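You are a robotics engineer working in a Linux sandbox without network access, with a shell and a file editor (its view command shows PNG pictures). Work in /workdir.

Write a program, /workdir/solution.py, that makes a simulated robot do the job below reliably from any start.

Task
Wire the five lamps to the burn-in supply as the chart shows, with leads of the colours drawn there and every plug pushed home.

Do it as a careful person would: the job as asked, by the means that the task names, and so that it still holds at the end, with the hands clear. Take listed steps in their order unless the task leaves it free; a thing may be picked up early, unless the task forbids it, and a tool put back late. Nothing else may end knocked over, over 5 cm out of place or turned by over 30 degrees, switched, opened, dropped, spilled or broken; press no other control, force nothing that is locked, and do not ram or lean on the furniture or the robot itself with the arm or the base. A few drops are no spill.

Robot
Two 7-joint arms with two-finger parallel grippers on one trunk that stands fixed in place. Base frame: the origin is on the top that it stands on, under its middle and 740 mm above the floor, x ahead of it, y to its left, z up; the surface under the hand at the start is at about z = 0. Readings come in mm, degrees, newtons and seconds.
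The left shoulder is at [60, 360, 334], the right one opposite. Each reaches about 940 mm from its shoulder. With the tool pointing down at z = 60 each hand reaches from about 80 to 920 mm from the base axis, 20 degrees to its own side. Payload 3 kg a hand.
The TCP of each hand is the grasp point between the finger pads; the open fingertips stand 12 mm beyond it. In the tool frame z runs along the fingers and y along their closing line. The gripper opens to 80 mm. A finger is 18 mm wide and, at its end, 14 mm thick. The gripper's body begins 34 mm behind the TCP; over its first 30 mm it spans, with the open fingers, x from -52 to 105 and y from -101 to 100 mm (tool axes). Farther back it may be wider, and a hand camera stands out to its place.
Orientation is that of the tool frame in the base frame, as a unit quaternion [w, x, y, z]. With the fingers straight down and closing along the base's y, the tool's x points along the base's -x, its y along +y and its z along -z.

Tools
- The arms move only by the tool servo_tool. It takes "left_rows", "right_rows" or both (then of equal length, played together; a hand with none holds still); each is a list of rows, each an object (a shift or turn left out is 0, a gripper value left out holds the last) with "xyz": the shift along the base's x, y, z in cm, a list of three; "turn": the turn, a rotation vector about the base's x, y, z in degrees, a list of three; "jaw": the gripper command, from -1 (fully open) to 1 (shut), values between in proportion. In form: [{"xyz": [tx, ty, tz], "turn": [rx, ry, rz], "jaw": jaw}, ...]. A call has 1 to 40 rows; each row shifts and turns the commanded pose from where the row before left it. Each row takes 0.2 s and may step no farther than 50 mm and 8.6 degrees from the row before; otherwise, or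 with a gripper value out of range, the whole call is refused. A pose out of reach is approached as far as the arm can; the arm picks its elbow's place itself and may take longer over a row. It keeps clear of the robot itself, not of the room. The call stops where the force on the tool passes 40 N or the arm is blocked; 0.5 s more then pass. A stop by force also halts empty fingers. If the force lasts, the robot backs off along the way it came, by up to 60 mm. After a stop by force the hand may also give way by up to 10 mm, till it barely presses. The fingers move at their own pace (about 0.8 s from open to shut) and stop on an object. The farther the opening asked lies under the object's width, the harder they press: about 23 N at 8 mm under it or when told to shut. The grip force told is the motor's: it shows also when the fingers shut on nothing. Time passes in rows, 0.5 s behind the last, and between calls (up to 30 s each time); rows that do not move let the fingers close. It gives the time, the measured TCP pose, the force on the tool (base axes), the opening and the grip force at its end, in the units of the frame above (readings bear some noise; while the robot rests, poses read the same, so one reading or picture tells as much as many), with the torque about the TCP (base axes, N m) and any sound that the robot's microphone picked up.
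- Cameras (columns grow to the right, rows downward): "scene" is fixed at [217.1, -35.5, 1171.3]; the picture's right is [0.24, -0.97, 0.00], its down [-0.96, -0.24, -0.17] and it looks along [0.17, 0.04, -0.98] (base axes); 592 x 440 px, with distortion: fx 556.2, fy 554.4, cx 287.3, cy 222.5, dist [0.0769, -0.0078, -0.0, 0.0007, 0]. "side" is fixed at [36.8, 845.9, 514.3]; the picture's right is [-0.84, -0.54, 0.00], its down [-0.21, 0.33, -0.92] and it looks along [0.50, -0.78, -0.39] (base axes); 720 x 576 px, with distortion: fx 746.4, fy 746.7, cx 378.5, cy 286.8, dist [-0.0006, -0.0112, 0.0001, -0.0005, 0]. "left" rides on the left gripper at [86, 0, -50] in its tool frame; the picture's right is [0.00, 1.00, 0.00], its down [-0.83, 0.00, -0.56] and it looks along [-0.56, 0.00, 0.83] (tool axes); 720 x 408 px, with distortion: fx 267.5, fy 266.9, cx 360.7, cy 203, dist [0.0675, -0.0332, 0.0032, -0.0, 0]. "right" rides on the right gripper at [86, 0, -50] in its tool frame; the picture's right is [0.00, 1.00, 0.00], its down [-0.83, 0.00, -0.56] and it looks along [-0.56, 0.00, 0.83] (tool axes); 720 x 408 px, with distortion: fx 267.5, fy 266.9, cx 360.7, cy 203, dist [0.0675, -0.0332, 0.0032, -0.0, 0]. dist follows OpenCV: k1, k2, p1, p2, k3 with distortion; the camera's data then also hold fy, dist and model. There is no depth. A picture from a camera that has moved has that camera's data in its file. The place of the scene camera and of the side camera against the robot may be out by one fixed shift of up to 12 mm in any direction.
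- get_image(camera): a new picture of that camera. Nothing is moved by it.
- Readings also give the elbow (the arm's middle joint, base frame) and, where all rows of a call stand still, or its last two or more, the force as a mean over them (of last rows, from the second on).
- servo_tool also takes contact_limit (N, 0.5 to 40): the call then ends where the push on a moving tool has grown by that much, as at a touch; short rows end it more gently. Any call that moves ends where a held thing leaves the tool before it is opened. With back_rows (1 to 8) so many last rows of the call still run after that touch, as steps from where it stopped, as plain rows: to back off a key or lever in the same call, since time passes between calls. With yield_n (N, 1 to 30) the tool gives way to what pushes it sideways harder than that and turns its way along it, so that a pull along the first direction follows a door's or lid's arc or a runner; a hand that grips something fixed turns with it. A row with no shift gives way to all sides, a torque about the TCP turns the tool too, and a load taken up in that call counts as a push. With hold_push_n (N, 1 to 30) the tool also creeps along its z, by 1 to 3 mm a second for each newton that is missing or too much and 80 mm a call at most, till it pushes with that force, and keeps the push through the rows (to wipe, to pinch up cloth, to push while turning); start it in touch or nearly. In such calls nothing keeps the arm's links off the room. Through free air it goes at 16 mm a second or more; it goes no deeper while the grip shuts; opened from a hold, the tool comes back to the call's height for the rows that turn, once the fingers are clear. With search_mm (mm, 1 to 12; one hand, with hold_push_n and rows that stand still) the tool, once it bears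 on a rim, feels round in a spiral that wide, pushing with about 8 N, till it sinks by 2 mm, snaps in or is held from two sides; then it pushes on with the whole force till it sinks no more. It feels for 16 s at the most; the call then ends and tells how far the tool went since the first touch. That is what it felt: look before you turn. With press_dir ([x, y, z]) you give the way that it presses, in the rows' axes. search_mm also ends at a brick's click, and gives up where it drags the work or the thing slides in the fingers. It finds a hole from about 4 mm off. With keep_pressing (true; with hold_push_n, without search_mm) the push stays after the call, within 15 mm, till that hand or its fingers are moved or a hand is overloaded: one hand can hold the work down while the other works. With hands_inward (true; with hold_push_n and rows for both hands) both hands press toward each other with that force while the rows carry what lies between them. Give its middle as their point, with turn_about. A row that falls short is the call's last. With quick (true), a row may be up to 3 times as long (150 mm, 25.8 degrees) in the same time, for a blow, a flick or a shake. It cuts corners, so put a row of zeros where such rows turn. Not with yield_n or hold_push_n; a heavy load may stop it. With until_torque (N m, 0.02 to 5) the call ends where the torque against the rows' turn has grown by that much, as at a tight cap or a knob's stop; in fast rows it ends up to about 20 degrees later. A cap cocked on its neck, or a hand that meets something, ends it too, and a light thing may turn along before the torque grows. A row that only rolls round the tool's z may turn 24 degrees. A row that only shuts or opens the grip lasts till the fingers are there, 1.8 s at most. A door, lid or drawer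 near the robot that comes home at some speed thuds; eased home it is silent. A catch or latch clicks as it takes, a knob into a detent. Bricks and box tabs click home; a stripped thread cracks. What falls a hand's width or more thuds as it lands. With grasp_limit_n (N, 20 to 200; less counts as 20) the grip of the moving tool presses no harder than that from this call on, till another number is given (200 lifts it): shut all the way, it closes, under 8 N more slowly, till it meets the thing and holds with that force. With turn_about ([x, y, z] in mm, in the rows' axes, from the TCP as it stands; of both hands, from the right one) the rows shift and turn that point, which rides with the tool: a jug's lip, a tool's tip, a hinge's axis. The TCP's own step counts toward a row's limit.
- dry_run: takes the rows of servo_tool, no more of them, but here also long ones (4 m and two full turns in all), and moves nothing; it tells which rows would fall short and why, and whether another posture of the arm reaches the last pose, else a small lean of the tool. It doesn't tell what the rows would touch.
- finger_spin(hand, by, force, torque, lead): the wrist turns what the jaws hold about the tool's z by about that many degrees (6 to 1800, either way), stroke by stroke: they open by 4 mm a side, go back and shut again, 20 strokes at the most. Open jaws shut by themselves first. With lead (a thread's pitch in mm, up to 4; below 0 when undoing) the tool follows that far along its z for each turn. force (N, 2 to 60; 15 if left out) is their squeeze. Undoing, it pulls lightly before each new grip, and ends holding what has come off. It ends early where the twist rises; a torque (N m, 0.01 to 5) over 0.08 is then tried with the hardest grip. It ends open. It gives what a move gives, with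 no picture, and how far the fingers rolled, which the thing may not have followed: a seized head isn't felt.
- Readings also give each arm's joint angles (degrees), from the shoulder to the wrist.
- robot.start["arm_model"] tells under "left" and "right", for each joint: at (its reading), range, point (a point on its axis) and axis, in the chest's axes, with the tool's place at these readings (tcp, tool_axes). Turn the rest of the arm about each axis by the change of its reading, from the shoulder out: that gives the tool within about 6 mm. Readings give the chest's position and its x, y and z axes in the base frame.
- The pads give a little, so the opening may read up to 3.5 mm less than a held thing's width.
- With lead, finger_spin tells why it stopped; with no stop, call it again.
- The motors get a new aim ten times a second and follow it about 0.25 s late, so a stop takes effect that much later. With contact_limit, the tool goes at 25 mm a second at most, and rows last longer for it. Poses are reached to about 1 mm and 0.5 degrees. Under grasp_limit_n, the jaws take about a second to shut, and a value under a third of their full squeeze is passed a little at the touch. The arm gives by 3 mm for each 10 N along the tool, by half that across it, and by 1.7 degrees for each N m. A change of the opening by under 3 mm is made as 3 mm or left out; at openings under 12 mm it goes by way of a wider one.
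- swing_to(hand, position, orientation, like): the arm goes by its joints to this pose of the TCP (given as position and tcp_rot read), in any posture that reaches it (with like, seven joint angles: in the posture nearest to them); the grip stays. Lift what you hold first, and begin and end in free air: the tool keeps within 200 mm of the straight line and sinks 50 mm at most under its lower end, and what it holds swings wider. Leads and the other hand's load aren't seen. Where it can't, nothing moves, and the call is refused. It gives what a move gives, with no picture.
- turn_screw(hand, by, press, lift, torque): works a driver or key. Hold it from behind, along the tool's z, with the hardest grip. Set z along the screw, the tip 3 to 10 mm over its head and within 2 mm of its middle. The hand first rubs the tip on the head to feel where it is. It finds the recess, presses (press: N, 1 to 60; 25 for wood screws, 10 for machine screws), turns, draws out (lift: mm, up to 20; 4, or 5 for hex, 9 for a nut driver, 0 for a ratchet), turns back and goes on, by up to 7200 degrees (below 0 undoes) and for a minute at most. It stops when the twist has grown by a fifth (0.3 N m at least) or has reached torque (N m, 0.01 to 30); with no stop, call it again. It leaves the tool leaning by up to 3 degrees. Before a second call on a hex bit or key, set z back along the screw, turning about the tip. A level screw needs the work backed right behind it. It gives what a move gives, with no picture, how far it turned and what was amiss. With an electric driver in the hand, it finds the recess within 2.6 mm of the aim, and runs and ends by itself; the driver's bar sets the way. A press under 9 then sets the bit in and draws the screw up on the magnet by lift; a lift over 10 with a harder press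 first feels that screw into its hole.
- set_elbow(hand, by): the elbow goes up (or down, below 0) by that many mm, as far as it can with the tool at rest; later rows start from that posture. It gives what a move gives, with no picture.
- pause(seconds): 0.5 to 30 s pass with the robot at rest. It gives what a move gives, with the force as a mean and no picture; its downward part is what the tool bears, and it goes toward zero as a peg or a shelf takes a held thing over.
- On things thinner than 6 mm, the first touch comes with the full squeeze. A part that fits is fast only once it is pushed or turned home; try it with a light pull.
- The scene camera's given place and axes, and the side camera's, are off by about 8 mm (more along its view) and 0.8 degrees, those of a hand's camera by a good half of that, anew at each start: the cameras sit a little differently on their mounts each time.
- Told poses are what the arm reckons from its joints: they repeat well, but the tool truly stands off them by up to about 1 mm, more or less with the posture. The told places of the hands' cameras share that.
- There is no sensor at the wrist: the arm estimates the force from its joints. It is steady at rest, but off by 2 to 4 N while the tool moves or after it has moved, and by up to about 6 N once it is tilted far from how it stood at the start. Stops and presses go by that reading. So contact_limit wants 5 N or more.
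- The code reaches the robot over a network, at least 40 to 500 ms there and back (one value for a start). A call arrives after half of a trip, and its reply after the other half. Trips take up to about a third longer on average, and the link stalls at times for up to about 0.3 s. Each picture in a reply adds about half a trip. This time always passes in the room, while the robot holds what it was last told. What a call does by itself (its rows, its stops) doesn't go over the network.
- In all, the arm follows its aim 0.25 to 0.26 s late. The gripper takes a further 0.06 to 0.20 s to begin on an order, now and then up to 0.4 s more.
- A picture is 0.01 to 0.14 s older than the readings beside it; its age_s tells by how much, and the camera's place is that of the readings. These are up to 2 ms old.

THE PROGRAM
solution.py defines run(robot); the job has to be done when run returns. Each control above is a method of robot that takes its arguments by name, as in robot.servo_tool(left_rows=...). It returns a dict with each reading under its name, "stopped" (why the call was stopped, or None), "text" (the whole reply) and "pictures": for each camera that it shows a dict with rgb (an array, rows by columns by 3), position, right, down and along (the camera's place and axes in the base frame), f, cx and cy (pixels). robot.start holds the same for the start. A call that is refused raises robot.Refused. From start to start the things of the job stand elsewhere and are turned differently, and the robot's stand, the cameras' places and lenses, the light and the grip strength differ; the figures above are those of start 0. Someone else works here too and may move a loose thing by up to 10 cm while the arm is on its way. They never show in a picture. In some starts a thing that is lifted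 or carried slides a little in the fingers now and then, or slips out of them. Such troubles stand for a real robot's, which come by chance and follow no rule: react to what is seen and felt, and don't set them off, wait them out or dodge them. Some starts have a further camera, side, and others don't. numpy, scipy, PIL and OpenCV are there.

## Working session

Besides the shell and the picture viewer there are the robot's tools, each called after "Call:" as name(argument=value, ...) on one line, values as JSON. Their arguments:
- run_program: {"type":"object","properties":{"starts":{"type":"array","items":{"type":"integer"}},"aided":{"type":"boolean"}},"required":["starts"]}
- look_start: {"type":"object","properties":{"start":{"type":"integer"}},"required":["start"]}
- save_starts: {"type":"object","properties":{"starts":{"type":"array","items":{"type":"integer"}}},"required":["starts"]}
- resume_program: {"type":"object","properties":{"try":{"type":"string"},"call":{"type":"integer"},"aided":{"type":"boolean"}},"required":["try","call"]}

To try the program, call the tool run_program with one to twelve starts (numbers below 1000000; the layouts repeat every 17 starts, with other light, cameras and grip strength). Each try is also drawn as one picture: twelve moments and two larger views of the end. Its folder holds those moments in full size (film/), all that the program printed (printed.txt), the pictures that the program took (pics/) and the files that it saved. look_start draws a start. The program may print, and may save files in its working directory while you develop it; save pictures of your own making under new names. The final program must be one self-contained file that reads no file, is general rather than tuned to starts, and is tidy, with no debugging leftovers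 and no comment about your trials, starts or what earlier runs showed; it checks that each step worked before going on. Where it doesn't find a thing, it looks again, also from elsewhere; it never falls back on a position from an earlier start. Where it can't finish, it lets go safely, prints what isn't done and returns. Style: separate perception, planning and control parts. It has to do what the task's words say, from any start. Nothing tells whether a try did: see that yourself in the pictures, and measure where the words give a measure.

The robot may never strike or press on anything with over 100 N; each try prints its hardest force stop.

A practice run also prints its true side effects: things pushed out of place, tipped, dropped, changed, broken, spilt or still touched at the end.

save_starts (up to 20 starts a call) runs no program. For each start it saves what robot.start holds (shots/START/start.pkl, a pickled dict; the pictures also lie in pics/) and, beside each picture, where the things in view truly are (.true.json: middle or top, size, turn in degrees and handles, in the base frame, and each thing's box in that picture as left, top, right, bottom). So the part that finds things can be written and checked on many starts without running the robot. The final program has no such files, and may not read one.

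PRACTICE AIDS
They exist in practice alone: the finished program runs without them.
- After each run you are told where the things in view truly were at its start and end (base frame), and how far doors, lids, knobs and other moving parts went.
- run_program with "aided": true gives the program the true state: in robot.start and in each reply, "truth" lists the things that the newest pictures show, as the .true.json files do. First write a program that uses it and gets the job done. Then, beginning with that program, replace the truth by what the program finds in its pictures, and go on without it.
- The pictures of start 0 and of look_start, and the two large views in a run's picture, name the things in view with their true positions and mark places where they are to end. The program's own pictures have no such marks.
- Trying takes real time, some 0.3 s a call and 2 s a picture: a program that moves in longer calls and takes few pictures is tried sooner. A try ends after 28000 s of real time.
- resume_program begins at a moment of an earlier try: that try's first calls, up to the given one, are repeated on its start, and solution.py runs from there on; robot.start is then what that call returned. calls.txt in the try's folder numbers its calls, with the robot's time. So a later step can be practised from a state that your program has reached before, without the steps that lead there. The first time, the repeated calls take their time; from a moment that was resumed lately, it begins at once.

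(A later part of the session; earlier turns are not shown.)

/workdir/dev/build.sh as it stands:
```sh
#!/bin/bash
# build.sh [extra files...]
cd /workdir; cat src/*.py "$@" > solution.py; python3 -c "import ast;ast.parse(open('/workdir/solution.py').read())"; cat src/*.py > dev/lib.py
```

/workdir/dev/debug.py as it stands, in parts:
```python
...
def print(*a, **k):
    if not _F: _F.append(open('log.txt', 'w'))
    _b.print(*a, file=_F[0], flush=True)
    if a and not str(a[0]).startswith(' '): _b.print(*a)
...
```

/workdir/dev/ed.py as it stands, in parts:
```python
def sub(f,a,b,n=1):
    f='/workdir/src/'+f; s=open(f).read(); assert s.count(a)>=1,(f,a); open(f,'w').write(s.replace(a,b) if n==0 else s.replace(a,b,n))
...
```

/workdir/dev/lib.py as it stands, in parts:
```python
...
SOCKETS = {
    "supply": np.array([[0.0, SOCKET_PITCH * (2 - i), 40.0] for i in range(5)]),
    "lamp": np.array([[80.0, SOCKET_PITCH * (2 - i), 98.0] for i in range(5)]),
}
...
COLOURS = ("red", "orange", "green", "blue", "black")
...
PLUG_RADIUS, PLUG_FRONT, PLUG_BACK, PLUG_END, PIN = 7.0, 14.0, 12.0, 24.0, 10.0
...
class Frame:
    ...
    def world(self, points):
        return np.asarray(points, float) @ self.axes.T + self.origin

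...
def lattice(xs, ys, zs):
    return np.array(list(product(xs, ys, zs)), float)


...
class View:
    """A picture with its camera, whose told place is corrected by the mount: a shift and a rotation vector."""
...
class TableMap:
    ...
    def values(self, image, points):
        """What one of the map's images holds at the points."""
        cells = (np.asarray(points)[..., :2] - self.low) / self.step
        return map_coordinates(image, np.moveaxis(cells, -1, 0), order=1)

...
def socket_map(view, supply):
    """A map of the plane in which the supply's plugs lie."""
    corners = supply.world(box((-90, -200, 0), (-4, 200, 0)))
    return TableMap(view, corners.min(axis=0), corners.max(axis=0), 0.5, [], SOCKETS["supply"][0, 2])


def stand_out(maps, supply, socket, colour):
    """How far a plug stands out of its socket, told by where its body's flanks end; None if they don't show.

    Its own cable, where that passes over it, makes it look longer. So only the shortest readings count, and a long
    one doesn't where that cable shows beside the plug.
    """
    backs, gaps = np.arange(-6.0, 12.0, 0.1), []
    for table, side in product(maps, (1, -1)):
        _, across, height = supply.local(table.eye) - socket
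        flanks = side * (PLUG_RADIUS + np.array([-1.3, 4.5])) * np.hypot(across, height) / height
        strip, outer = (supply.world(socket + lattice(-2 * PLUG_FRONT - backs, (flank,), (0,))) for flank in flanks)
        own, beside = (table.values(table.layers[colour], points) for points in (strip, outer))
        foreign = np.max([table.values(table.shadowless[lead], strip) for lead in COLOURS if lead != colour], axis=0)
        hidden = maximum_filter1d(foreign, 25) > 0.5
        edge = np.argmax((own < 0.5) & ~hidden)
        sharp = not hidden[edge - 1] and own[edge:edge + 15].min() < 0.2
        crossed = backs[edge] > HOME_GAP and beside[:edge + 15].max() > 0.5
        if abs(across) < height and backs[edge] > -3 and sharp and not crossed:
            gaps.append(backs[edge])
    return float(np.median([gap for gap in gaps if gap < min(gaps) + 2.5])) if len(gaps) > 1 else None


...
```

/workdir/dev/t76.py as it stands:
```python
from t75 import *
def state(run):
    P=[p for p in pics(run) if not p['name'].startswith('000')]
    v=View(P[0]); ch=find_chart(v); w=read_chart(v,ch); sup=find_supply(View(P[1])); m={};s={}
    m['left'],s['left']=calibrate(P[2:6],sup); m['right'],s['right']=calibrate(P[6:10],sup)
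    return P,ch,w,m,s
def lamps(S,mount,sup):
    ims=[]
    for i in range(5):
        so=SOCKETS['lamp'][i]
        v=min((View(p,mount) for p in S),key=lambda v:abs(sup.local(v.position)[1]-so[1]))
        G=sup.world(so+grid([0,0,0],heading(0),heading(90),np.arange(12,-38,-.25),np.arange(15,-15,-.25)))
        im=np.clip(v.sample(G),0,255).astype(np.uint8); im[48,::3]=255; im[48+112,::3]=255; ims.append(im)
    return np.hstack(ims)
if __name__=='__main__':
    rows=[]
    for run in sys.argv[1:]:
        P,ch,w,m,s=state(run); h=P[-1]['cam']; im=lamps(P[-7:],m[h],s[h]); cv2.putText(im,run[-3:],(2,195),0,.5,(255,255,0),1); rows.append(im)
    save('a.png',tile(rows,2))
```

View /workdir/v/a.png

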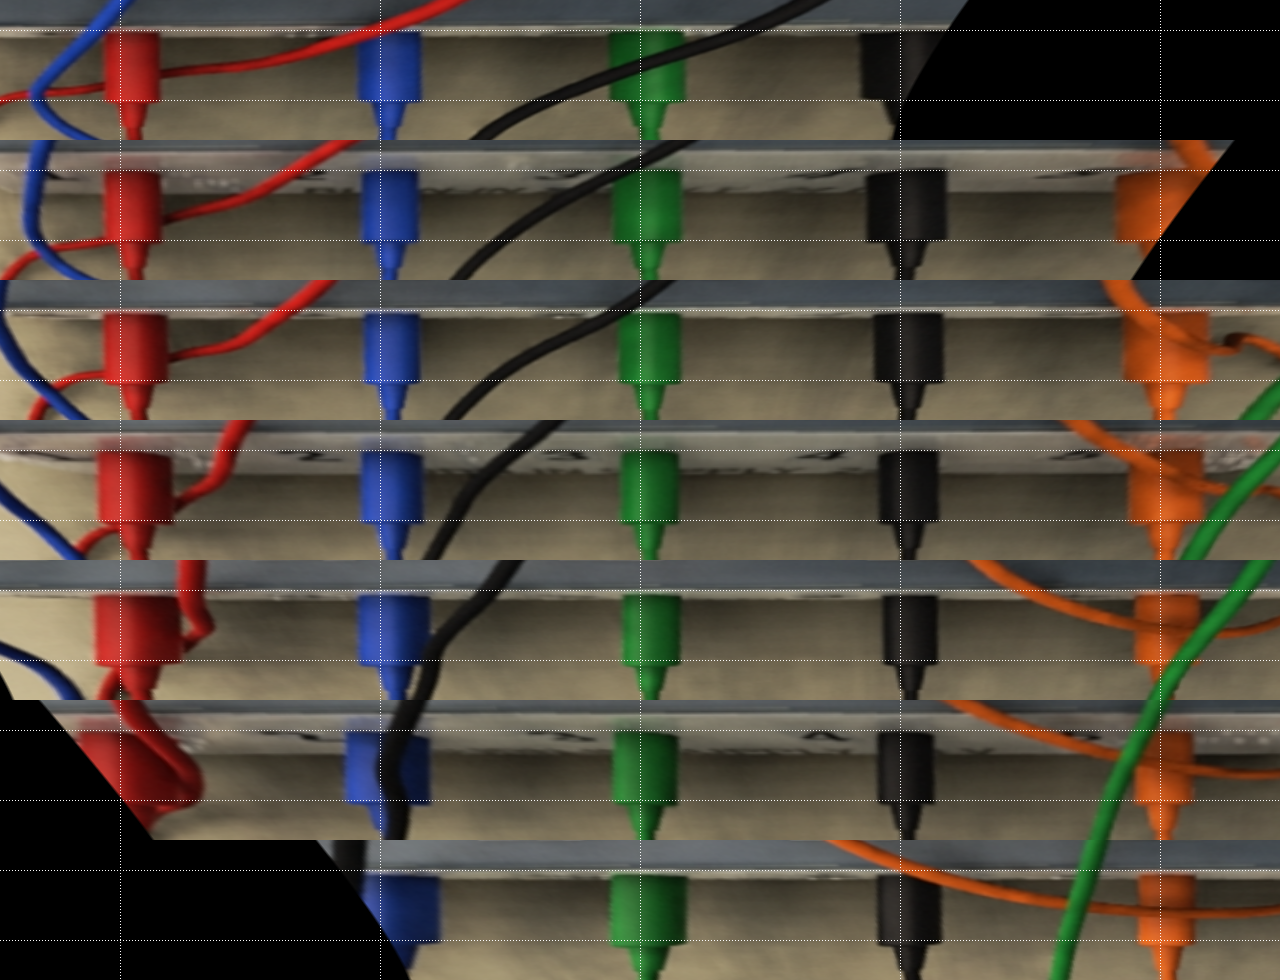

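```bash
cd /workdir; cp dev/lib.py dev/lib_old.py; python3 - <<'EOF'
exec(open('/workdir/dev/ed.py').read())
sub('13_leads.py','''def stand_out(maps, supply, socket, colour):''','''def centred(table, supply, socket, colour, radius):
    """The socket's place, shifted along the row to where its plug's body shows in a map."""
    body = lattice(np.arange(-24.0, -5.0, 3.0), np.linspace(-radius, radius, 29), (0,))

    def cover(shift):
        return table.values(table.layers[colour], supply.world(socket + shift + body)).mean() - 0.01 * abs(shift[1])

    return socket + max(lattice((0,), np.arange(-4.0, 4.1, 0.5), (0,)), key=cover)


def stand_out(maps, supply, socket, colour):''')
sub('13_leads.py','''        flanks = side * (PLUG_RADIUS + np.array([-1.3, 4.5])) * np.hypot(across, height) / height
        strip, outer = (supply.world(socket + lattice(-2 * PLUG_FRONT - backs, (flank,), (0,))) for flank in flanks)
''','''        stretch = np.hypot(across, height) / height
        mouth = centred(table, supply, socket, colour, PLUG_RADIUS * stretch)
        flanks = side * (PLUG_RADIUS + np.array([-1.3, 4.5])) * stretch
        strip, outer = (supply.world(mouth + lattice(-2 * PLUG_FRONT - backs, (flank,), (0,))) for flank in flanks)
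''')
EOF
cat src/*.py > dev/lib.py; cd dev; cat > t93.py <<'EOF'
from t76 import *
import lib_old, time
for run in sys.argv[1:]:
    try:
        P,ch,w,m,s=state(run)
    except Exception as e:
        print(run,'skip'); continue
    h=P[-1]['cam']; sup=s[h]; S=P[-7:]
    maps=[socket_map(View(p,m[h]),sup) for p in S]
    f=lambda fn:' '.join((lambda g:'  - ' if g is None else '%4.1f'%g)(fn(maps,sup,SOCKETS['supply'][w[c]['supply']],c)) for c in COLOURS)
    print(run[-3:],f(lib_old.stand_out),' | ',f(stand_out),flush=True)
EOF
(python3 t93.py $(cd ../runs; ls -d 072_* 062_*) > /tmp/a.txt &  python3 t93.py $(cd ../runs; ls -d 071_* 066_* *_start283 | grep -v 367) > /tmp/b.txt; wait); cat /tmp/a.txt /tmp/b.txt
```

```text
298 -0.3 -0.0 -0.0 -0.2 -0.3  |  -0.4  0.0 -0.0 -0.1 -0.3
300 -0.4 -0.3 -0.5 -0.4 -0.4  |  -0.3 -0.3 -0.4 -0.0 -0.6
304 -0.3 -0.1 -0.0 -0.2 -0.1  |  -0.3 -0.0 -0.0 -0.2 -0.1
315 -0.4  0.2  0.1 -0.1  0.2  |  -0.4  0.1  0.1 -0.1  0.2
317  0.2 -0.4 -0.3 -0.3 -0.6  |   0.2 -0.5 -0.3 -0.2 -0.6
321 -0.4 -0.2 -0.4 -0.2 -0.5  |  -0.5 -0.4 -0.3 -0.1 -0.4
332 -0.2 -0.7 -0.2 -0.3 -0.6  |  -0.2 -0.7 -0.2 -0.2 -0.5
334 -0.7  0.0  0.1 -0.3 -0.3  |  -0.7  0.1  0.1 -0.4 -0.2
338 -0.6 -0.5 -0.4 -0.5 -0.8  |  -0.5 -0.5 -0.4 -0.5 -0.8
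349 -0.4 -0.6 -0.2 -0.4 -0.5  |  -0.5 -0.5 -0.3 -0.4 -0.5
351  0.0 -0.5 -0.0  0.3 -0.5  |   0.0 -0.6 -0.1 -0.1 -0.5
355 -0.5  0.1 -0.2 -0.1 -0.0  |  -0.5  0.1 -0.1 -0.1 -0.0
378 -0.8 -0.1 -0.4 -0.4 -0.3  |  -0.8 -0.1 -0.4 -0.5 -0.3
379 -0.5 -0.4 -0.3 -0.4 -0.6  |  -0.4 -0.3 -0.2 -0.4 -0.6
380 10.2  1.4  1.6  1.5  1.2  |   1.1  1.5  1.7  1.5  1.6
381 -0.7  0.1 -0.2 -0.1  0.2  |  -0.1  0.1 -0.1 -0.0  0.2
382 -0.3 -1.8 -1.2 -0.7 -1.0  |  -0.1 -1.5 -0.7 -0.1 -1.0
386 -0.3  0.2 -0.3 -0.2 -0.3  |  -0.3 -0.2 -0.2 -0.2 -0.3
387 -0.3 -0.3 -0.2 -0.2 -0.5  |  -0.3 -0.3 -0.2 -0.1 -0.5
389  0.3 -0.9 -0.4 -0.4 -0.9  |   0.2 -1.0 -0.6 -0.3 -0.9
400 -0.3  0.1  0.1 -0.1  0.1  |  -0.4 -0.0  0.0  0.0  0.1
401 -0.6 -0.3 -0.4 -0.4 -0.5  |  -0.4 -0.3 -0.3 -0.4 -0.6
402 -0.2 -0.4 -1.2 -1.0 -1.1  |  -0.2 -0.4 -1.0 -0.4 -1.1
406 -0.4 -0.4  0.2  0.4 -0.3  |  -0.0 -0.4 -0.0  0.0 -0.3
283 -0.2 -0.6 -0.4 -0.4 -0.8  |  -0.0 -0.6 -0.4 -0.2 -0.8
283 -0.3  0.4 -0.1  0.1 -0.6  |  -0.1  0.3 -0.2 -0.0 -0.6
357 -0.1 -0.1  0.1 -0.1 -0.0  |  -0.1 -0.1  0.1 -0.0 -0.0
358 -0.6 -0.0 -0.5 -0.5 -0.7  |  -0.6 -0.0 -0.5 -0.4 -0.6
359 -0.6 -0.2 -0.3 -0.2 -0.2  |  -0.6 -0.1 -0.3 -0.2 -0.2
360 -0.4  0.1 -0.4 -0.4 -0.4  |  -0.3  0.1 -0.4 -0.4 -0.2
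361 -0.9 -0.5 -1.3 -0.7 -1.1  |  -0.8 -0.9 -1.3 -0.1 -1.5
362 -0.3 -0.6 -0.5 -0.6 -0.7  |  -0.3 -0.6 -0.4 -0.4 -0.7
363 -0.7 -0.2 -0.5 -0.7 -0.7  |  -0.7  0.1 -0.6 -0.6 -0.7
364 -0.2  0.1  0.1 -0.0 -0.0  |  -0.1  0.4  0.2 -0.0 -0.0
365 -0.3 -0.2 -0.4 -0.5 -0.2  |  -0.3 -0.2 -0.3 -0.5 -0.2
366 -0.5  0.0 -0.1 -0.3 -0.0  |  -0.5  0.1 -0.1 -0.3 -0.0
368  0.1  0.1  0.4  0.4 -0.1  |   0.1 -0.2  0.1  0.2 -0.1
369 -0.1 -0.5 -0.4 -0.3 -0.7  |  -0.1 -1.0 -0.4 -0.1 -0.7
370 -0.2  0.5 -0.0 -0.2  0.1  |  -0.3  0.5  0.0 -0.2  0.2
371  0.6 -0.0  0.2  0.7 -0.2  |   0.4 -0.1  0.1  0.2 -0.2
372  0.5 -0.7  0.1 -0.3 -0.9  |  -0.4 -0.8  0.1 -0.4 -0.9
373 -0.2 -0.0  0.1 -0.1  0.0  |  -0.5  0.2  0.1 -0.1  0.0
374 -0.6 -0.2 -0.3 -0.4 -0.5  |  -0.6 -0.2 -0.3 -0.4 -0.4
375 -0.3  0.1 -0.7 -0.6 -0.5  |  -0.3  0.0 -0.2 -0.2 -0.7
376 -0.1 -0.1 -0.2 -0.4 -0.0  |  -0.1 -0.0 -0.2 -0.3 -0.0
377 -0.7 -0.0 -0.2 -0.3 -0.2  |  -0.7 -0.0 -0.1 -0.3 -0.2
383  0.0  0.4  0.2  0.1  0.1  |   0.0  0.4  0.2  0.1  0.1
384 -0.2 -0.2 -0.0 -0.1 -0.1  |  -0.3 -0.2 -0.0 -0.1 -0.1
385 -0.3 -0.1 -0.2 -0.1 -0.2  |  -0.3 -0.2 -0.1 -0.2 -0.2
```

```bash
cd /workdir; dev/build.sh; awk 'length>120' solution.py | wc -l; diff dev/final_rev17.py solution.py; cp solution.py dev/final_rev18.py; cp -r src dev/src_rev18
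```

```text
0
65c65
< SNAG_FORCE, PUSH_FORCE = 12.0, 22.0
---
> SNAG_FORCE, PUSH_FORCE, YIELD_FORCE = 12.0, 22.0, 2.0
487a488,497
> def centred(table, supply, socket, colour, radius):
>     """The socket's place, shifted along the row to where its plug's body shows in a map."""
>     body = lattice(np.arange(-24.0, -5.0, 3.0), np.linspace(-radius, radius, 29), (0,))
> 
>     def cover(shift):
>         return table.values(table.layers[colour], supply.world(socket + shift + body)).mean() - 0.01 * abs(shift[1])
> 
>     return socket + max(lattice((0,), np.arange(-4.0, 4.1, 0.5), (0,)), key=cover)
> 
> 
497,498c507,510
<         flanks = side * (PLUG_RADIUS + np.array([-1.3, 4.5])) * np.hypot(across, height) / height
<         strip, outer = (supply.world(socket + lattice(-2 * PLUG_FRONT - backs, (flank,), (0,))) for flank in flanks)
---
>         stretch = np.hypot(across, height) / height
>         mouth = centred(table, supply, socket, colour, PLUG_RADIUS * stretch)
>         flanks = side * (PLUG_RADIUS + np.array([-1.3, 4.5])) * stretch
>         strip, outer = (supply.world(mouth + lattice(-2 * PLUG_FRONT - backs, (flank,), (0,))) for flank in flanks)
1204c1216,1217
<             self.aim[hand], self.aim_axes[hand] = goal, goal.axes
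---
>             if poses:
>                 self.aim[hand], self.aim_axes[hand] = goal, goal.axes
1530a1544,1548
>     def press_flush(self, hand, axis):
>         """Press a gripped plug home. The hand gives way to the sides, so that a tilted plug comes to sit flush."""
>         for _ in range(2):
>             self.arms.press(hand, axis, PUSH_FORCE, rest=15, yield_n=YIELD_FORCE)
> 
1542c1560
<             self.arms.press(hand, axis, PUSH_FORCE, rest=6)
---
>             self.press_flush(hand, axis)
1649c1667
<             self.arms.press(hold.hand, heading(hold.yaw), PUSH_FORCE, rest=6)
---
>             self.press_flush(hold.hand, heading(hold.yaw))
```

Call:
run_program(starts=[388,390,391,392,393,394,395,396,397,399,417,423])

```text
start 388: the program ran to its end; ended at 1223 s after 378 calls; force stops 0; side effects: none; picture: runs/078_start388/film.png
truly, at the start (base frame, mm): red lead middle [335.0, 313.0, 3.0]; red plug middle [445.0, 264.0, 7.0], turned -125.0 degrees; red plug middle [420.0, 228.0, 7.0], turned -125.0 degrees; blue lead middle [408.0, 245.0, 5.0]; blue plug middle [518.0, 285.0, 7.0], turned -78.0 degrees; blue plug middle [527.0, 242.0, 7.0], turned -78.0 degrees; green lead middle [477.0, -281.0, 3.0]; green plug middle [596.0, -264.0, 7.0], turned -92.0 degrees; green plug middle [595.0, -308.0, 7.0], turned -92.0 degrees; black lead middle [283.0, 386.0, 4.0]; black plug middle [371.0, 468.0, 7.0], turned -58.0 degrees; black plug middle [395.0, 430.0, 7.0], turned -57.0 degrees; orange lead middle [322.0, -423.0, 3.0]; orange plug middle [426.0, -362.0, 7.0], turned -69.0 degrees; orange plug middle [441.0, -403.0, 7.0], turned -70.0 degrees; wiring chart middle [671.0, 432.0, 133.0], turned -92.0 degrees
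truly, at the end (base frame, mm): red lead middle [366.0, 152.0, 43.0]; red plug middle [366.0, 130.0, 40.0], turned -90.0 degrees; red plug middle [446.0, 65.0, 98.0], turned -91.0 degrees; blue lead middle [310.0, 98.0, 40.0]; blue plug middle [366.0, 65.0, 40.0], turned -90.0 degrees; blue plug middle [446.0, 130.0, 98.0], turned -90.0 degrees; green lead middle [314.0, -87.0, 41.0]; green plug middle [366.0, 0.0, 40.0], turned -90.0 degrees; green plug middle [446.0, -130.0, 98.0], turned -105.0 degrees; black lead middle [319.0, 10.0, 44.0]; black plug middle [366.0, -65.0, 40.0], turned -90.0 degrees; black plug middle [446.0, 0.0, 98.0], turned -121.0 degrees; orange lead middle [338.0, -142.0, 39.0]; orange plug middle [366.0, -130.0, 40.0], turned -90.0 degrees; orange plug middle [446.0, -65.0, 98.0], turned 90.0 degrees

start 390: the program ran to its end; ended at 1379 s after 413 calls; force stops 0; side effects: none; picture: runs/078_start390/film.png
truly, at the start (base frame, mm): red lead middle [258.0, 314.0, 4.0]; red plug middle [378.0, 321.0, 7.0], turned -95.0 degrees; red plug middle [373.0, 277.0, 7.0], turned -97.0 degrees; blue lead middle [270.0, 358.0, 4.0]; blue plug middle [377.0, 402.0, 7.0], turned -80.0 degrees; blue plug middle [394.0, 364.0, 7.0], turned -84.0 degrees; green lead middle [461.0, -145.0, 6.0]; green plug middle [584.0, -142.0, 7.0], turned -118.0 degrees; green plug middle [563.0, -181.0, 7.0], turned -118.0 degrees; black lead middle [325.0, 491.0, 3.0]; black plug middle [442.0, 516.0, 7.0], turned -89.0 degrees; black plug middle [443.0, 472.0, 7.0], turned -89.0 degrees; orange lead middle [373.0, -175.0, 3.0]; orange plug middle [496.0, -186.0, 7.0], turned -120.0 degrees; orange plug middle [474.0, -224.0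, 7.0], turned -120.0 degrees; wiring chart middle [658.0, 514.0, 133.0], turned -79.0 degrees
truly, at the end (base frame, mm): red lead middle [308.0, 122.0, 38.0]; red plug middle [366.0, 180.0, 40.0], turned 90.0 degrees; red plug middle [446.0, 115.0, 98.0], turned -90.0 degrees; blue lead middle [340.0, 94.0, 57.0]; blue plug middle [446.0, 180.0, 98.0], turned 90.0 degrees; blue plug middle [366.0, 115.0, 40.0], turned -90.0 degrees; green lead middle [342.0, -43.0, 51.0]; green plug middle [446.0, -80.0, 98.0], turned -90.0 degrees; green plug middle [366.0, 50.0, 40.0], turned -90.0 degrees; black lead middle [328.0, 56.0, 40.0]; black plug middle [366.0, -15.0, 40.0], turned -90.0 degrees; black plug middle [446.0, 50.0, 98.0], turned -90.0 degrees; orange lead middle [326.0, -10.0, 47.0]; orange plug middle [446.0, -15.0, 98.0], turned 90.0 degrees; orange plug middle [366.0, -80.0, 40.0], turned -90.0 degrees

start 391: the program ran to its end; ended at 1161 s after 381 calls; force stops 0; side effects: none; picture: runs/078_start391/film.png
truly, at the start (base frame, mm): red lead middle [230.0, 157.0, 3.0]; red plug middle [345.0, 193.0, 7.0], turned -83.0 degrees; red plug middle [350.0, 149.0, 7.0], turned -83.0 degrees; blue lead middle [259.0, 241.0, 3.0]; blue plug middle [354.0, 315.0, 7.0], turned -62.0 degrees; blue plug middle [374.0, 276.0, 7.0], turned -62.0 degrees; green lead middle [352.0, -315.0, 3.0]; green plug middle [469.0, -289.0, 7.0], turned -88.0 degrees; green plug middle [470.0, -333.0, 7.0], turned -88.0 degrees; black lead middle [357.0, 345.0, 3.0]; black plug middle [458.0, 375.0, 7.0], turned -61.0 degrees; black plug middle [479.0, 336.0, 7.0], turned -61.0 degrees; orange lead middle [349.0, -501.0, 3.0]; orange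 plug middle [433.0, -415.0, 7.0], turned -55.0 degrees; orange plug middle [458.0, -451.0, 7.0], turned -55.0 degrees; wiring chart middle [676.0, 331.0, 133.0], turned -82.0 degrees
truly, at the end (base frame, mm): red lead middle [309.0, 14.0, 37.0]; red plug middle [366.0, 80.0, 40.0], turned -90.0 degrees; red plug middle [446.0, 15.0, 98.0], turned -90.0 degrees; blue lead middle [321.0, 74.0, 45.0]; blue plug middle [446.0, 80.0, 98.0], turned 89.0 degrees; blue plug middle [366.0, 15.0, 40.0], turned -90.0 degrees; green lead middle [312.0, -146.0, 39.0]; green plug middle [446.0, -180.0, 98.0], turned 90.0 degrees; green plug middle [366.0, -50.0, 40.0], turned -90.0 degrees; black lead middle [322.0, -35.0, 49.0]; black plug middle [366.0, -115.0, 40.0], turned -90.0 degrees; black plug middle [446.0, -50.0, 98.0], turned -90.0 degrees; orange lead middle [336.0, -191.0, 38.0]; orange plug middle [366.0, -180.0, 40.0], turned -90.0 degrees; orange plug middle [446.0, -115.0, 98.0], turned 90.0 degrees

start 392: the program ran to its end; ended at 1377 s after 410 calls; force stops 0; side effects: none; picture: runs/078_start392/film.png
truly, at the start (base frame, mm): red lead middle [338.0, 140.0, 3.0]; red plug middle [441.0, 202.0, 7.0], turned -70.0 degrees; red plug middle [457.0, 160.0, 7.0], turned -70.0 degrees; blue lead middle [284.0, 329.0, 3.0]; blue plug middle [402.0, 310.0, 7.0], turned -110.0 degrees; blue plug middle [387.0, 268.0, 7.0], turned -110.0 degrees; green lead middle [449.0, -272.0, 3.0]; green plug middle [572.0, -262.0, 7.0], turned -109.0 degrees; green plug middle [558.0, -304.0, 7.0], turned -109.0 degrees; black lead middle [310.0, 426.0, 3.0]; black plug middle [430.0, 439.0, 7.0], turned -94.0 degrees; black plug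 middle [426.0, 395.0, 7.0], turned -94.0 degrees; orange lead middle [311.0, -394.0, 3.0]; orange plug middle [431.0, -395.0, 7.0], turned -101.0 degrees; orange plug middle [423.0, -439.0, 7.0], turned -101.0 degrees; wiring chart middle [670.0, 254.0, 133.0], turned -79.0 degrees
truly, at the end (base frame, mm): red lead middle [332.0, 16.0, 36.0]; red plug middle [366.0, 80.0, 40.0], turned 90.0 degrees; red plug middle [446.0, 15.0, 98.0], turned 95.0 degrees; blue lead middle [313.0, 80.0, 36.0]; blue plug middle [446.0, 80.0, 98.0], turned 92.0 degrees; blue plug middle [366.0, 15.0, 40.0], turned -90.0 degrees; green lead middle [310.0, -146.0, 46.0]; green plug middle [446.0, -180.0, 98.0], turned 90.0 degrees; green plug middle [366.0, -50.0, 40.0], turned -90.0 degrees; black lead middle [321.0, -36.0, 41.0]; black plug middle [366.0, -115.0, 40.0], turned -90.0 degrees; black plug middle [446.0, -50.0, 98.0], turned 90.0 degrees; orange lead middle [337.0, -191.0, 38.0]; orange plug middle [366.0, -180.0, 40.0], turned -90.0 degrees; orange plug middle [446.0, -115.0, 98.0], turned 90.0 degrees

start 393: the program ran to its end; ended at 1483 s after 443 calls; force stops 0; side effects: none; picture: runs/078_start393/film.png
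truly, at the start (base frame, mm): red lead middle [364.0, 205.0, 4.0]; red plug middle [478.0, 152.0, 7.0], turned -126.0 degrees; red plug middle [441.0, 120.0, 7.0], turned -120.0 degrees; blue lead middle [335.0, 246.0, 3.0]; blue plug middle [456.0, 246.0, 7.0], turned -103.0 degrees; blue plug middle [446.0, 203.0, 7.0], turned -102.0 degrees; green lead middle [287.0, -396.0, 3.0]; green plug middle [390.0, -333.0, 7.0], turned -69.0 degrees; green plug middle [405.0, -375.0, 7.0], turned -69.0 degrees; black lead middle [361.0, 330.0, 3.0]; black plug middle [470.0, 379.0, 7.0], turned -76.0 degrees; black plug middle [482.0, 337.0, 7.0], turned -76.0 degrees; orange lead middle [458.0, -387.0, 5.0]; orange plug middle [567.0, -431.0, 7.0], turned -123.0 degrees; orange plug middle [542.0, -467.0, 7.0], turned -124.0 degrees; wiring chart middle [650.0, 360.0, 133.0], turned -85.0 degrees
truly, at the end (base frame, mm): red lead middle [333.0, 23.0, 42.0]; red plug middle [446.0, -35.0, 98.0], turned -90.0 degrees; red plug middle [366.0, 30.0, 40.0], turned 90.0 degrees; blue lead middle [321.0, 41.0, 54.0]; blue plug middle [366.0, -35.0, 40.0], turned -90.0 degrees; blue plug middle [446.0, 30.0, 98.0], turned -90.0 degrees; green lead middle [350.0, -122.0, 48.0]; green plug middle [446.0, -230.0, 98.0], turned 87.0 degrees; green plug middle [366.0, -100.0, 40.0], turned -90.0 degrees; black lead middle [319.0, -90.0, 33.0]; black plug middle [366.0, -165.0, 40.0], turned -90.0 degrees; black plug middle [446.0, -100.0, 98.0], turned 90.0 degrees; orange lead middle [333.0, -238.0, 38.0]; orange plug middle [366.0, -230.0, 40.0], turned -90.0 degrees; orange plug middle [446.0, -165.0, 98.0], turned -132.0 degrees

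start 394: the program ran to its end; ended at 1507 s after 441 calls; force stops 0; side effects: none; picture: runs/078_start394/film.png
truly, at the start (base frame, mm): red lead middle [343.0, 215.0, 3.0]; red plug middle [463.0, 218.0, 7.0], turned -100.0 degrees; red plug middle [456.0, 174.0, 7.0], turned -100.0 degrees; blue lead middle [276.0, 349.0, 4.0]; blue plug middle [390.0, 314.0, 7.0], turned -115.0 degrees; blue plug middle [370.0, 275.0, 7.0], turned -118.0 degrees; green lead middle [296.0, -266.0, 3.0]; green plug middle [415.0, -283.0, 7.0], turned -108.0 degrees; green plug middle [401.0, -324.0, 7.0], turned -108.0 degrees; black lead middle [266.0, 380.0, 6.0]; black plug middle [373.0, 432.0, 7.0], turned -75.0 degrees; black plug middle [389.0, 380.0, 7.0], turned -84.0 degrees; orange lead middle [401.0, -374.0, 3.0]; orange plug middle [521.0, -364.0, 7.0], turned -96.0 degrees; orange plug middle [516.0, -408.0, 7.0], turned -96.0 degrees; wiring chart middle [659.0, 352.0, 133.0], turned -79.0 degrees
truly, at the end (base frame, mm): red lead middle [363.0, 101.0, 47.0]; red plug middle [366.0, 80.0, 40.0], turned -90.0 degrees; red plug middle [446.0, 15.0, 98.0], turned -90.0 degrees; blue lead middle [317.0, 67.0, 34.0]; blue plug middle [446.0, 80.0, 98.0], turned -90.0 degrees; blue plug middle [366.0, 15.0, 40.0], turned 88.0 degrees; green lead middle [336.0, -78.0, 52.0]; green plug middle [446.0, -180.0, 98.0], turned 90.0 degrees; green plug middle [366.0, -50.0, 40.0], turned -90.0 degrees; black lead middle [323.0, -36.0, 36.0]; black plug middle [366.0, -115.0, 40.0], turned -90.0 degrees; black plug middle [446.0, -50.0, 98.0], turned 90.0 degrees; orange lead middle [342.0, -196.0, 39.0]; orange plug middle [366.0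, -180.0, 40.0], turned -90.0 degrees; orange plug middle [446.0, -115.0, 98.0], turned 90.0 degrees

start 395: the program ran to its end; ended at 1425 s after 451 calls; force stops 0; side effects: none; picture: runs/078_start395/film.png
truly, at the start (base frame, mm): red lead middle [217.0, 60.0, 3.0]; red plug middle [327.0, 107.0, 7.0], turned -77.0 degrees; red plug middle [337.0, 64.0, 7.0], turned -77.0 degrees; blue lead middle [410.0, 280.0, 3.0]; blue plug middle [524.0, 318.0, 7.0], turned -82.0 degrees; blue plug middle [530.0, 274.0, 7.0], turned -82.0 degrees; green lead middle [373.0, -334.0, 4.0]; green plug middle [472.0, -268.0, 7.0], turned -60.0 degrees; green plug middle [489.0, -303.0, 7.0], turned -68.0 degrees; black lead middle [398.0, 497.0, 3.0]; black plug middle [510.0, 452.0, 7.0], turned -123.0 degrees; black plug middle [486.0, 415.0, 7.0], turned -123.0 degrees; orange lead middle [318.0, -392.0, 4.0]; orange plug middle [440.0, -396.0, 7.0], turned -99.0 degrees; orange plug middle [427.0, -443.0, 7.0], turned -105.0 degrees; wiring chart middle [701.0, 306.0, 133.0], turned -86.0 degrees
truly, at the end (base frame, mm): red lead middle [319.0, 17.0, 38.0]; red plug middle [446.0, 15.0, 98.0], turned -90.0 degrees; red plug middle [366.0, 80.0, 40.0], turned 90.0 degrees; blue lead middle [316.0, 83.0, 39.0]; blue plug middle [446.0, 80.0, 98.0], turned 90.0 degrees; blue plug middle [366.0, 15.0, 40.0], turned -90.0 degrees; green lead middle [308.0, -141.0, 41.0]; green plug middle [446.0, -180.0, 98.0], turned 90.0 degrees; green plug middle [366.0, -50.0, 40.0], turned 90.0 degrees; black lead middle [319.0, -41.0, 39.0]; black plug middle [366.0, -115.0, 40.0], turned -90.0 degrees; black plug middle [446.0, -50.0, 98.0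], turned 90.0 degrees; orange lead middle [343.0, -194.0, 37.0]; orange plug middle [446.0, -115.0, 98.0], turned 90.0 degrees; orange plug middle [366.0, -180.0, 40.0], turned -90.0 degrees

start 396: the program ran to its end; ended at 1374 s after 419 calls; force stops 0; side effects: none; picture: runs/078_start396/film.png
truly, at the start (base frame, mm): red lead middle [237.0, 158.0, 3.0]; red plug middle [337.0, 224.0, 7.0], turned -67.0 degrees; red plug middle [354.0, 184.0, 7.0], turned -67.0 degrees; blue lead middle [280.0, 302.0, 3.0]; blue plug middle [399.0, 314.0, 7.0], turned -95.0 degrees; blue plug middle [396.0, 270.0, 7.0], turned -95.0 degrees; green lead middle [325.0, -279.0, 3.0]; green plug middle [447.0, -266.0, 7.0], turned -106.0 degrees; green plug middle [435.0, -308.0, 7.0], turned -107.0 degrees; black lead middle [293.0, 432.0, 3.0]; black plug middle [413.0, 443.0, 7.0], turned -95.0 degrees; black plug middle [409.0, 400.0, 7.0], turned -95.0 degrees; orange lead middle [306.0, -379.0, 3.0]; orange plug middle [426.0, -387.0, 7.0], turned -104.0 degrees; orange plug middle [415.0, -430.0, 7.0], turned -104.0 degrees; wiring chart middle [597.0, 272.0, 133.0], turned -82.0 degrees
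truly, at the end (base frame, mm): red lead middle [264.0, 21.0, 37.0]; red plug middle [316.0, 80.0, 40.0], turned -90.0 degrees; red plug middle [396.0, 15.0, 98.0], turned 87.0 degrees; blue lead middle [269.0, 83.0, 39.0]; blue plug middle [396.0, 80.0, 98.0], turned 90.0 degrees; blue plug middle [316.0, 15.0, 40.0], turned -90.0 degrees; green lead middle [270.0, -141.0, 41.0]; green plug middle [396.0, -180.0, 98.0], turned -90.0 degrees; green plug middle [316.0, -50.0, 40.0], turned -90.0 degrees; black lead middle [265.0, -40.0, 39.0]; black plug middle [316.0, -115.0, 40.0], turned -90.0 degrees; black plug middle [396.0, -50.0, 98.0], turned 90.0 degrees; orange lead middle [300.0, -198.0, 38.0]; orange plug middle [316.0, -180.0, 40.0], turned -90.0 degrees; orange plug middle [396.0, -115.0, 98.0], turned 90.0 degrees

start 397: the program ran to its end; ended at 1309 s after 380 calls; force stops 0; side effects: none; picture: runs/078_start397/film.png
truly, at the start (base frame, mm): red lead middle [341.0, 216.0, 3.0]; red plug middle [464.0, 216.0, 7.0], turned -108.0 degrees; red plug middle [450.0, 174.0, 7.0], turned -108.0 degrees; blue lead middle [251.0, 250.0, 3.0]; blue plug middle [371.0, 256.0, 7.0], turned -98.0 degrees; blue plug middle [365.0, 212.0, 7.0], turned -98.0 degrees; green lead middle [307.0, -332.0, 3.0]; green plug middle [416.0, -281.0, 7.0], turned -76.0 degrees; green plug middle [426.0, -324.0, 7.0], turned -76.0 degrees; black lead middle [293.0, 391.0, 3.0]; black plug middle [404.0, 439.0, 7.0], turned -77.0 degrees; black plug middle [413.0, 396.0, 7.0], turned -77.0 degrees; orange lead middle [347.0, -446.0, 3.0]; orange plug middle [452.0, -386.0, 7.0], turned -70.0 degrees; orange plug middle [466.0, -427.0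, 7.0], turned -70.0 degrees; wiring chart middle [670.0, 373.0, 133.0], turned -95.0 degrees
truly, at the end (base frame, mm): red lead middle [321.0, 20.0, 39.0]; red plug middle [366.0, 80.0, 40.0], turned -90.0 degrees; red plug middle [446.0, 15.0, 98.0], turned 91.0 degrees; blue lead middle [318.0, 90.0, 36.0]; blue plug middle [366.0, 15.0, 40.0], turned -90.0 degrees; blue plug middle [446.0, 80.0, 98.0], turned 90.0 degrees; green lead middle [319.0, -141.0, 50.0]; green plug middle [446.0, -180.0, 98.0], turned 92.0 degrees; green plug middle [366.0, -50.0, 40.0], turned -89.0 degrees; black lead middle [320.0, -41.0, 34.0]; black plug middle [366.0, -115.0, 40.0], turned -90.0 degrees; black plug middle [446.0, -50.0, 98.0], turned 90.0 degrees; orange lead middle [337.0, -192.0, 39.0]; orange plug middle [366.0, -180.0, 40.0], turned -90.0 degrees; orange plug middle [446.0, -115.0, 98.0], turned 90.0 degrees

start 399: the program ran to its end; ended at 1332 s after 420 calls; force stops 0; side effects: none; picture: runs/078_start399/film.png
truly, at the start (base frame, mm): red lead middle [228.0, 96.0, 3.0]; red plug middle [306.0, 187.0, 7.0], turned -51.0 degrees; red plug middle [334.0, 153.0, 7.0], turned -51.0 degrees; blue lead middle [297.0, 226.0, 3.0]; blue plug middle [395.0, 296.0, 7.0], turned -65.0 degrees; blue plug middle [413.0, 256.0, 7.0], turned -65.0 degrees; green lead middle [459.0, -267.0, 3.0]; green plug middle [583.0, -268.0, 7.0], turned -122.0 degrees; green plug middle [560.0, -306.0, 7.0], turned -122.0 degrees; black lead middle [263.0, 437.0, 3.0]; black plug middle [380.0, 406.0, 7.0], turned -116.0 degrees; black plug middle [361.0, 366.0, 7.0], turned -116.0 degrees; orange lead middle [323.0, -461.0, 3.0];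 orange plug middle [430.0, -407.0, 7.0], turned -74.0 degrees; orange plug middle [443.0, -449.0, 7.0], turned -74.0 degrees; wiring chart middle [689.0, 354.0, 133.0], turned -97.0 degrees
truly, at the end (base frame, mm): red lead middle [313.0, 15.0, 37.0]; red plug middle [446.0, 15.0, 98.0], turned 90.0 degrees; red plug middle [366.0, 80.0, 40.0], turned 90.0 degrees; blue lead middle [327.0, 79.0, 41.0]; blue plug middle [446.0, 80.0, 98.0], turned 90.0 degrees; blue plug middle [366.0, 15.0, 40.0], turned -90.0 degrees; green lead middle [317.0, -124.0, 45.0]; green plug middle [446.0, -180.0, 98.0], turned 90.0 degrees; green plug middle [366.0, -50.0, 40.0], turned -90.0 degrees; black lead middle [316.0, -38.0, 42.0]; black plug middle [366.0, -115.0, 40.0], turned -90.0 degrees; black plug middle [446.0, -50.0, 98.0], turned 90.0 degrees; orange lead middle [344.0, -195.0, 37.0]; orange plug middle [366.0, -180.0, 40.0], turned -90.0 degrees; orange plug middle [446.0, -115.0, 98.0], turned 90.0 degrees

start 417: the program ran to its end; ended at 1610 s after 516 calls; force stops 2, the hardest at 44 N; side effects: none; picture: runs/078_start417/film.png
truly, at the start (base frame, mm): red lead middle [311.0, 131.0, 3.0]; red plug middle [429.0, 106.0, 7.0], turned -112.0 degrees; red plug middle [412.0, 66.0, 7.0], turned -112.0 degrees; blue lead middle [253.0, 204.0, 3.0]; blue plug middle [369.0, 231.0, 7.0], turned -87.0 degrees; blue plug middle [372.0, 188.0, 7.0], turned -90.0 degrees; green lead middle [429.0, -466.0, 3.0]; green plug middle [525.0, -466.0, 7.0], turned -68.0 degrees; green plug middle [542.0, -506.0, 7.0], turned -68.0 degrees; black lead middle [252.0, 275.0, 3.0]; black plug middle [366.0, 314.0, 7.0], turned -82.0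 degrees; black plug middle [372.0, 270.0, 7.0], turned -82.0 degrees; orange lead middle [329.0, -526.0, 3.0]; orange plug middle [444.0, -489.0, 7.0], turned -83.0 degrees; orange plug middle [449.0, -533.0, 7.0], turned -83.0 degrees; wiring chart middle [636.0, 228.0, 133.0], turned -81.0 degrees
truly, at the end (base frame, mm): red lead middle [292.0, -4.0, 40.0]; red plug middle [316.0, -20.0, 40.0], turned 90.0 degrees; red plug middle [396.0, -85.0, 98.0], turned 90.0 degrees; blue lead middle [260.0, -21.0, 39.0]; blue plug middle [396.0, -20.0, 98.0], turned 90.0 degrees; blue plug middle [316.0, -85.0, 40.0], turned -90.0 degrees; green lead middle [310.0, -238.0, 55.0]; green plug middle [316.0, -150.0, 40.0], turned -90.0 degrees; green plug middle [396.0, -280.0, 98.0], turned 90.0 degrees; black lead middle [270.0, -141.0, 32.0]; black plug middle [316.0, -215.0, 40.0], turned -90.0 degrees; black plug middle [396.0, -150.0, 98.0], turned 90.0 degrees; orange lead middle [333.0, -293.0, 67.0]; orange plug middle [316.0, -280.0, 40.0], turned 100.0 degrees; orange plug middle [396.0, -215.0, 98.0], turned -97.0 degrees

start 423: the program ran to its end; ended at 2209 s after 697 calls; force stops 1, the hardest at 52 N; side effects: none; picture: runs/078_start423/film.png
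truly, at the start (base frame, mm): red lead middle [282.0, 126.0, 4.0]; red plug middle [406.0, 101.0, 7.0], turned -113.0 degrees; red plug middle [374.0, 59.0, 7.0], turned -107.0 degrees; blue lead middle [262.0, 157.0, 3.0]; blue plug middle [378.0, 189.0, 7.0], turned -85.0 degrees; blue plug middle [381.0, 144.0, 7.0], turned -87.0 degrees; green lead middle [386.0, -461.0, 4.0]; green plug middle [493.0, -421.0, 7.0], turned -73.0 degrees; green plug middle [506.0, -463.0, 7.0], turned -73.0 degrees; black lead middle [288.0, 360.0, 3.0]; black plug middle [408.0, 356.0, 7.0], turned -102.0 degrees; black plug middle [398.0, 313.0, 7.0], turned -103.0 degrees; orange lead middle [305.0, -431.0, 3.0]; orange plug middle [425.0, -434.0, 7.0], turned -102.0 degrees; orange plug middle [416.0, -477.0, 7.0], turned -102.0 degrees; wiring chart middle [553.0, 274.0, 133.0], turned -93.0 degrees
truly, at the end (base frame, mm): red lead middle [276.0, -14.0, 38.0]; red plug middle [396.0, -85.0, 98.0], turned 90.0 degrees; red plug middle [316.0, -20.0, 40.0], turned -90.0 degrees; blue lead middle [270.0, -8.0, 37.0]; blue plug middle [316.0, -85.0, 40.0], turned -90.0 degrees; blue plug middle [396.0, -20.0, 98.0], turned 90.0 degrees; green lead middle [270.0, -236.0, 53.0]; green plug middle [396.0, -280.0, 98.0], turned -90.0 degrees; green plug middle [316.0, -150.0, 40.0], turned -90.0 degrees; black lead middle [298.0, -120.0, 48.0]; black plug middle [316.0, -215.0, 39.0], turned -90.0 degrees; black plug middle [396.0, -150.0, 98.0], turned 90.0 degrees; orange lead middle [264.0, -213.0, 39.0]; orange plug middle [396.0, -215.0, 98.0], turned -13.0 degrees; orange plug middle [316.0, -280.0, 40.0], turned -90.0 degrees
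```

```bash
cd /workdir; cmp solution.py dev/final_rev18.py && echo same; wc -l solution.py; ls runs | tail -15; cat dev/t86.py
```

```text
same
1759 solution.py
075_start382
076_start382
077_start382
078_start388
078_start390
078_start391
078_start392
078_start393
078_start394
078_start395
078_start396
078_start397
078_start399
078_start417
078_start423
# final inspection of plain runs: gaps + crops of the supply plugs
from t76 import *
rows=[]
for run in sys.argv[1:]:
    P,ch,w,m,s=state(run); h=P[-1]['cam']; sup=s[h]; S=P[-7:]
    maps=[socket_map(View(p,m[h]),sup) for p in S]
    print(run,{c:(lambda g:g and round(g,1))(stand_out(maps,sup,SOCKETS['supply'][w[c]['supply']],c)) for c in COLOURS})
    ims=[]
    for so in SOCKETS['supply']:
        v=min((View(p,m[h]) for p in S),key=lambda v:abs(sup.local(v.position)[1]-so[1]))
        G=sup.world(so+grid([0,0,0],heading(0),heading(90),np.arange(12,-38,-.25),np.arange(15,-15,-.25)))
        im=np.clip(v.sample(G),0,255).astype(np.uint8); im[48,::3]=255; im[48+112,::3]=255; ims.append(im)
    im=np.hstack(ims+[lamps(S,m[h],sup)]); cv2.putText(im,run[-3:],(2,195),0,.5,(255,255,0),1); rows.append(im)
save('a.png',tile(rows,1))
```

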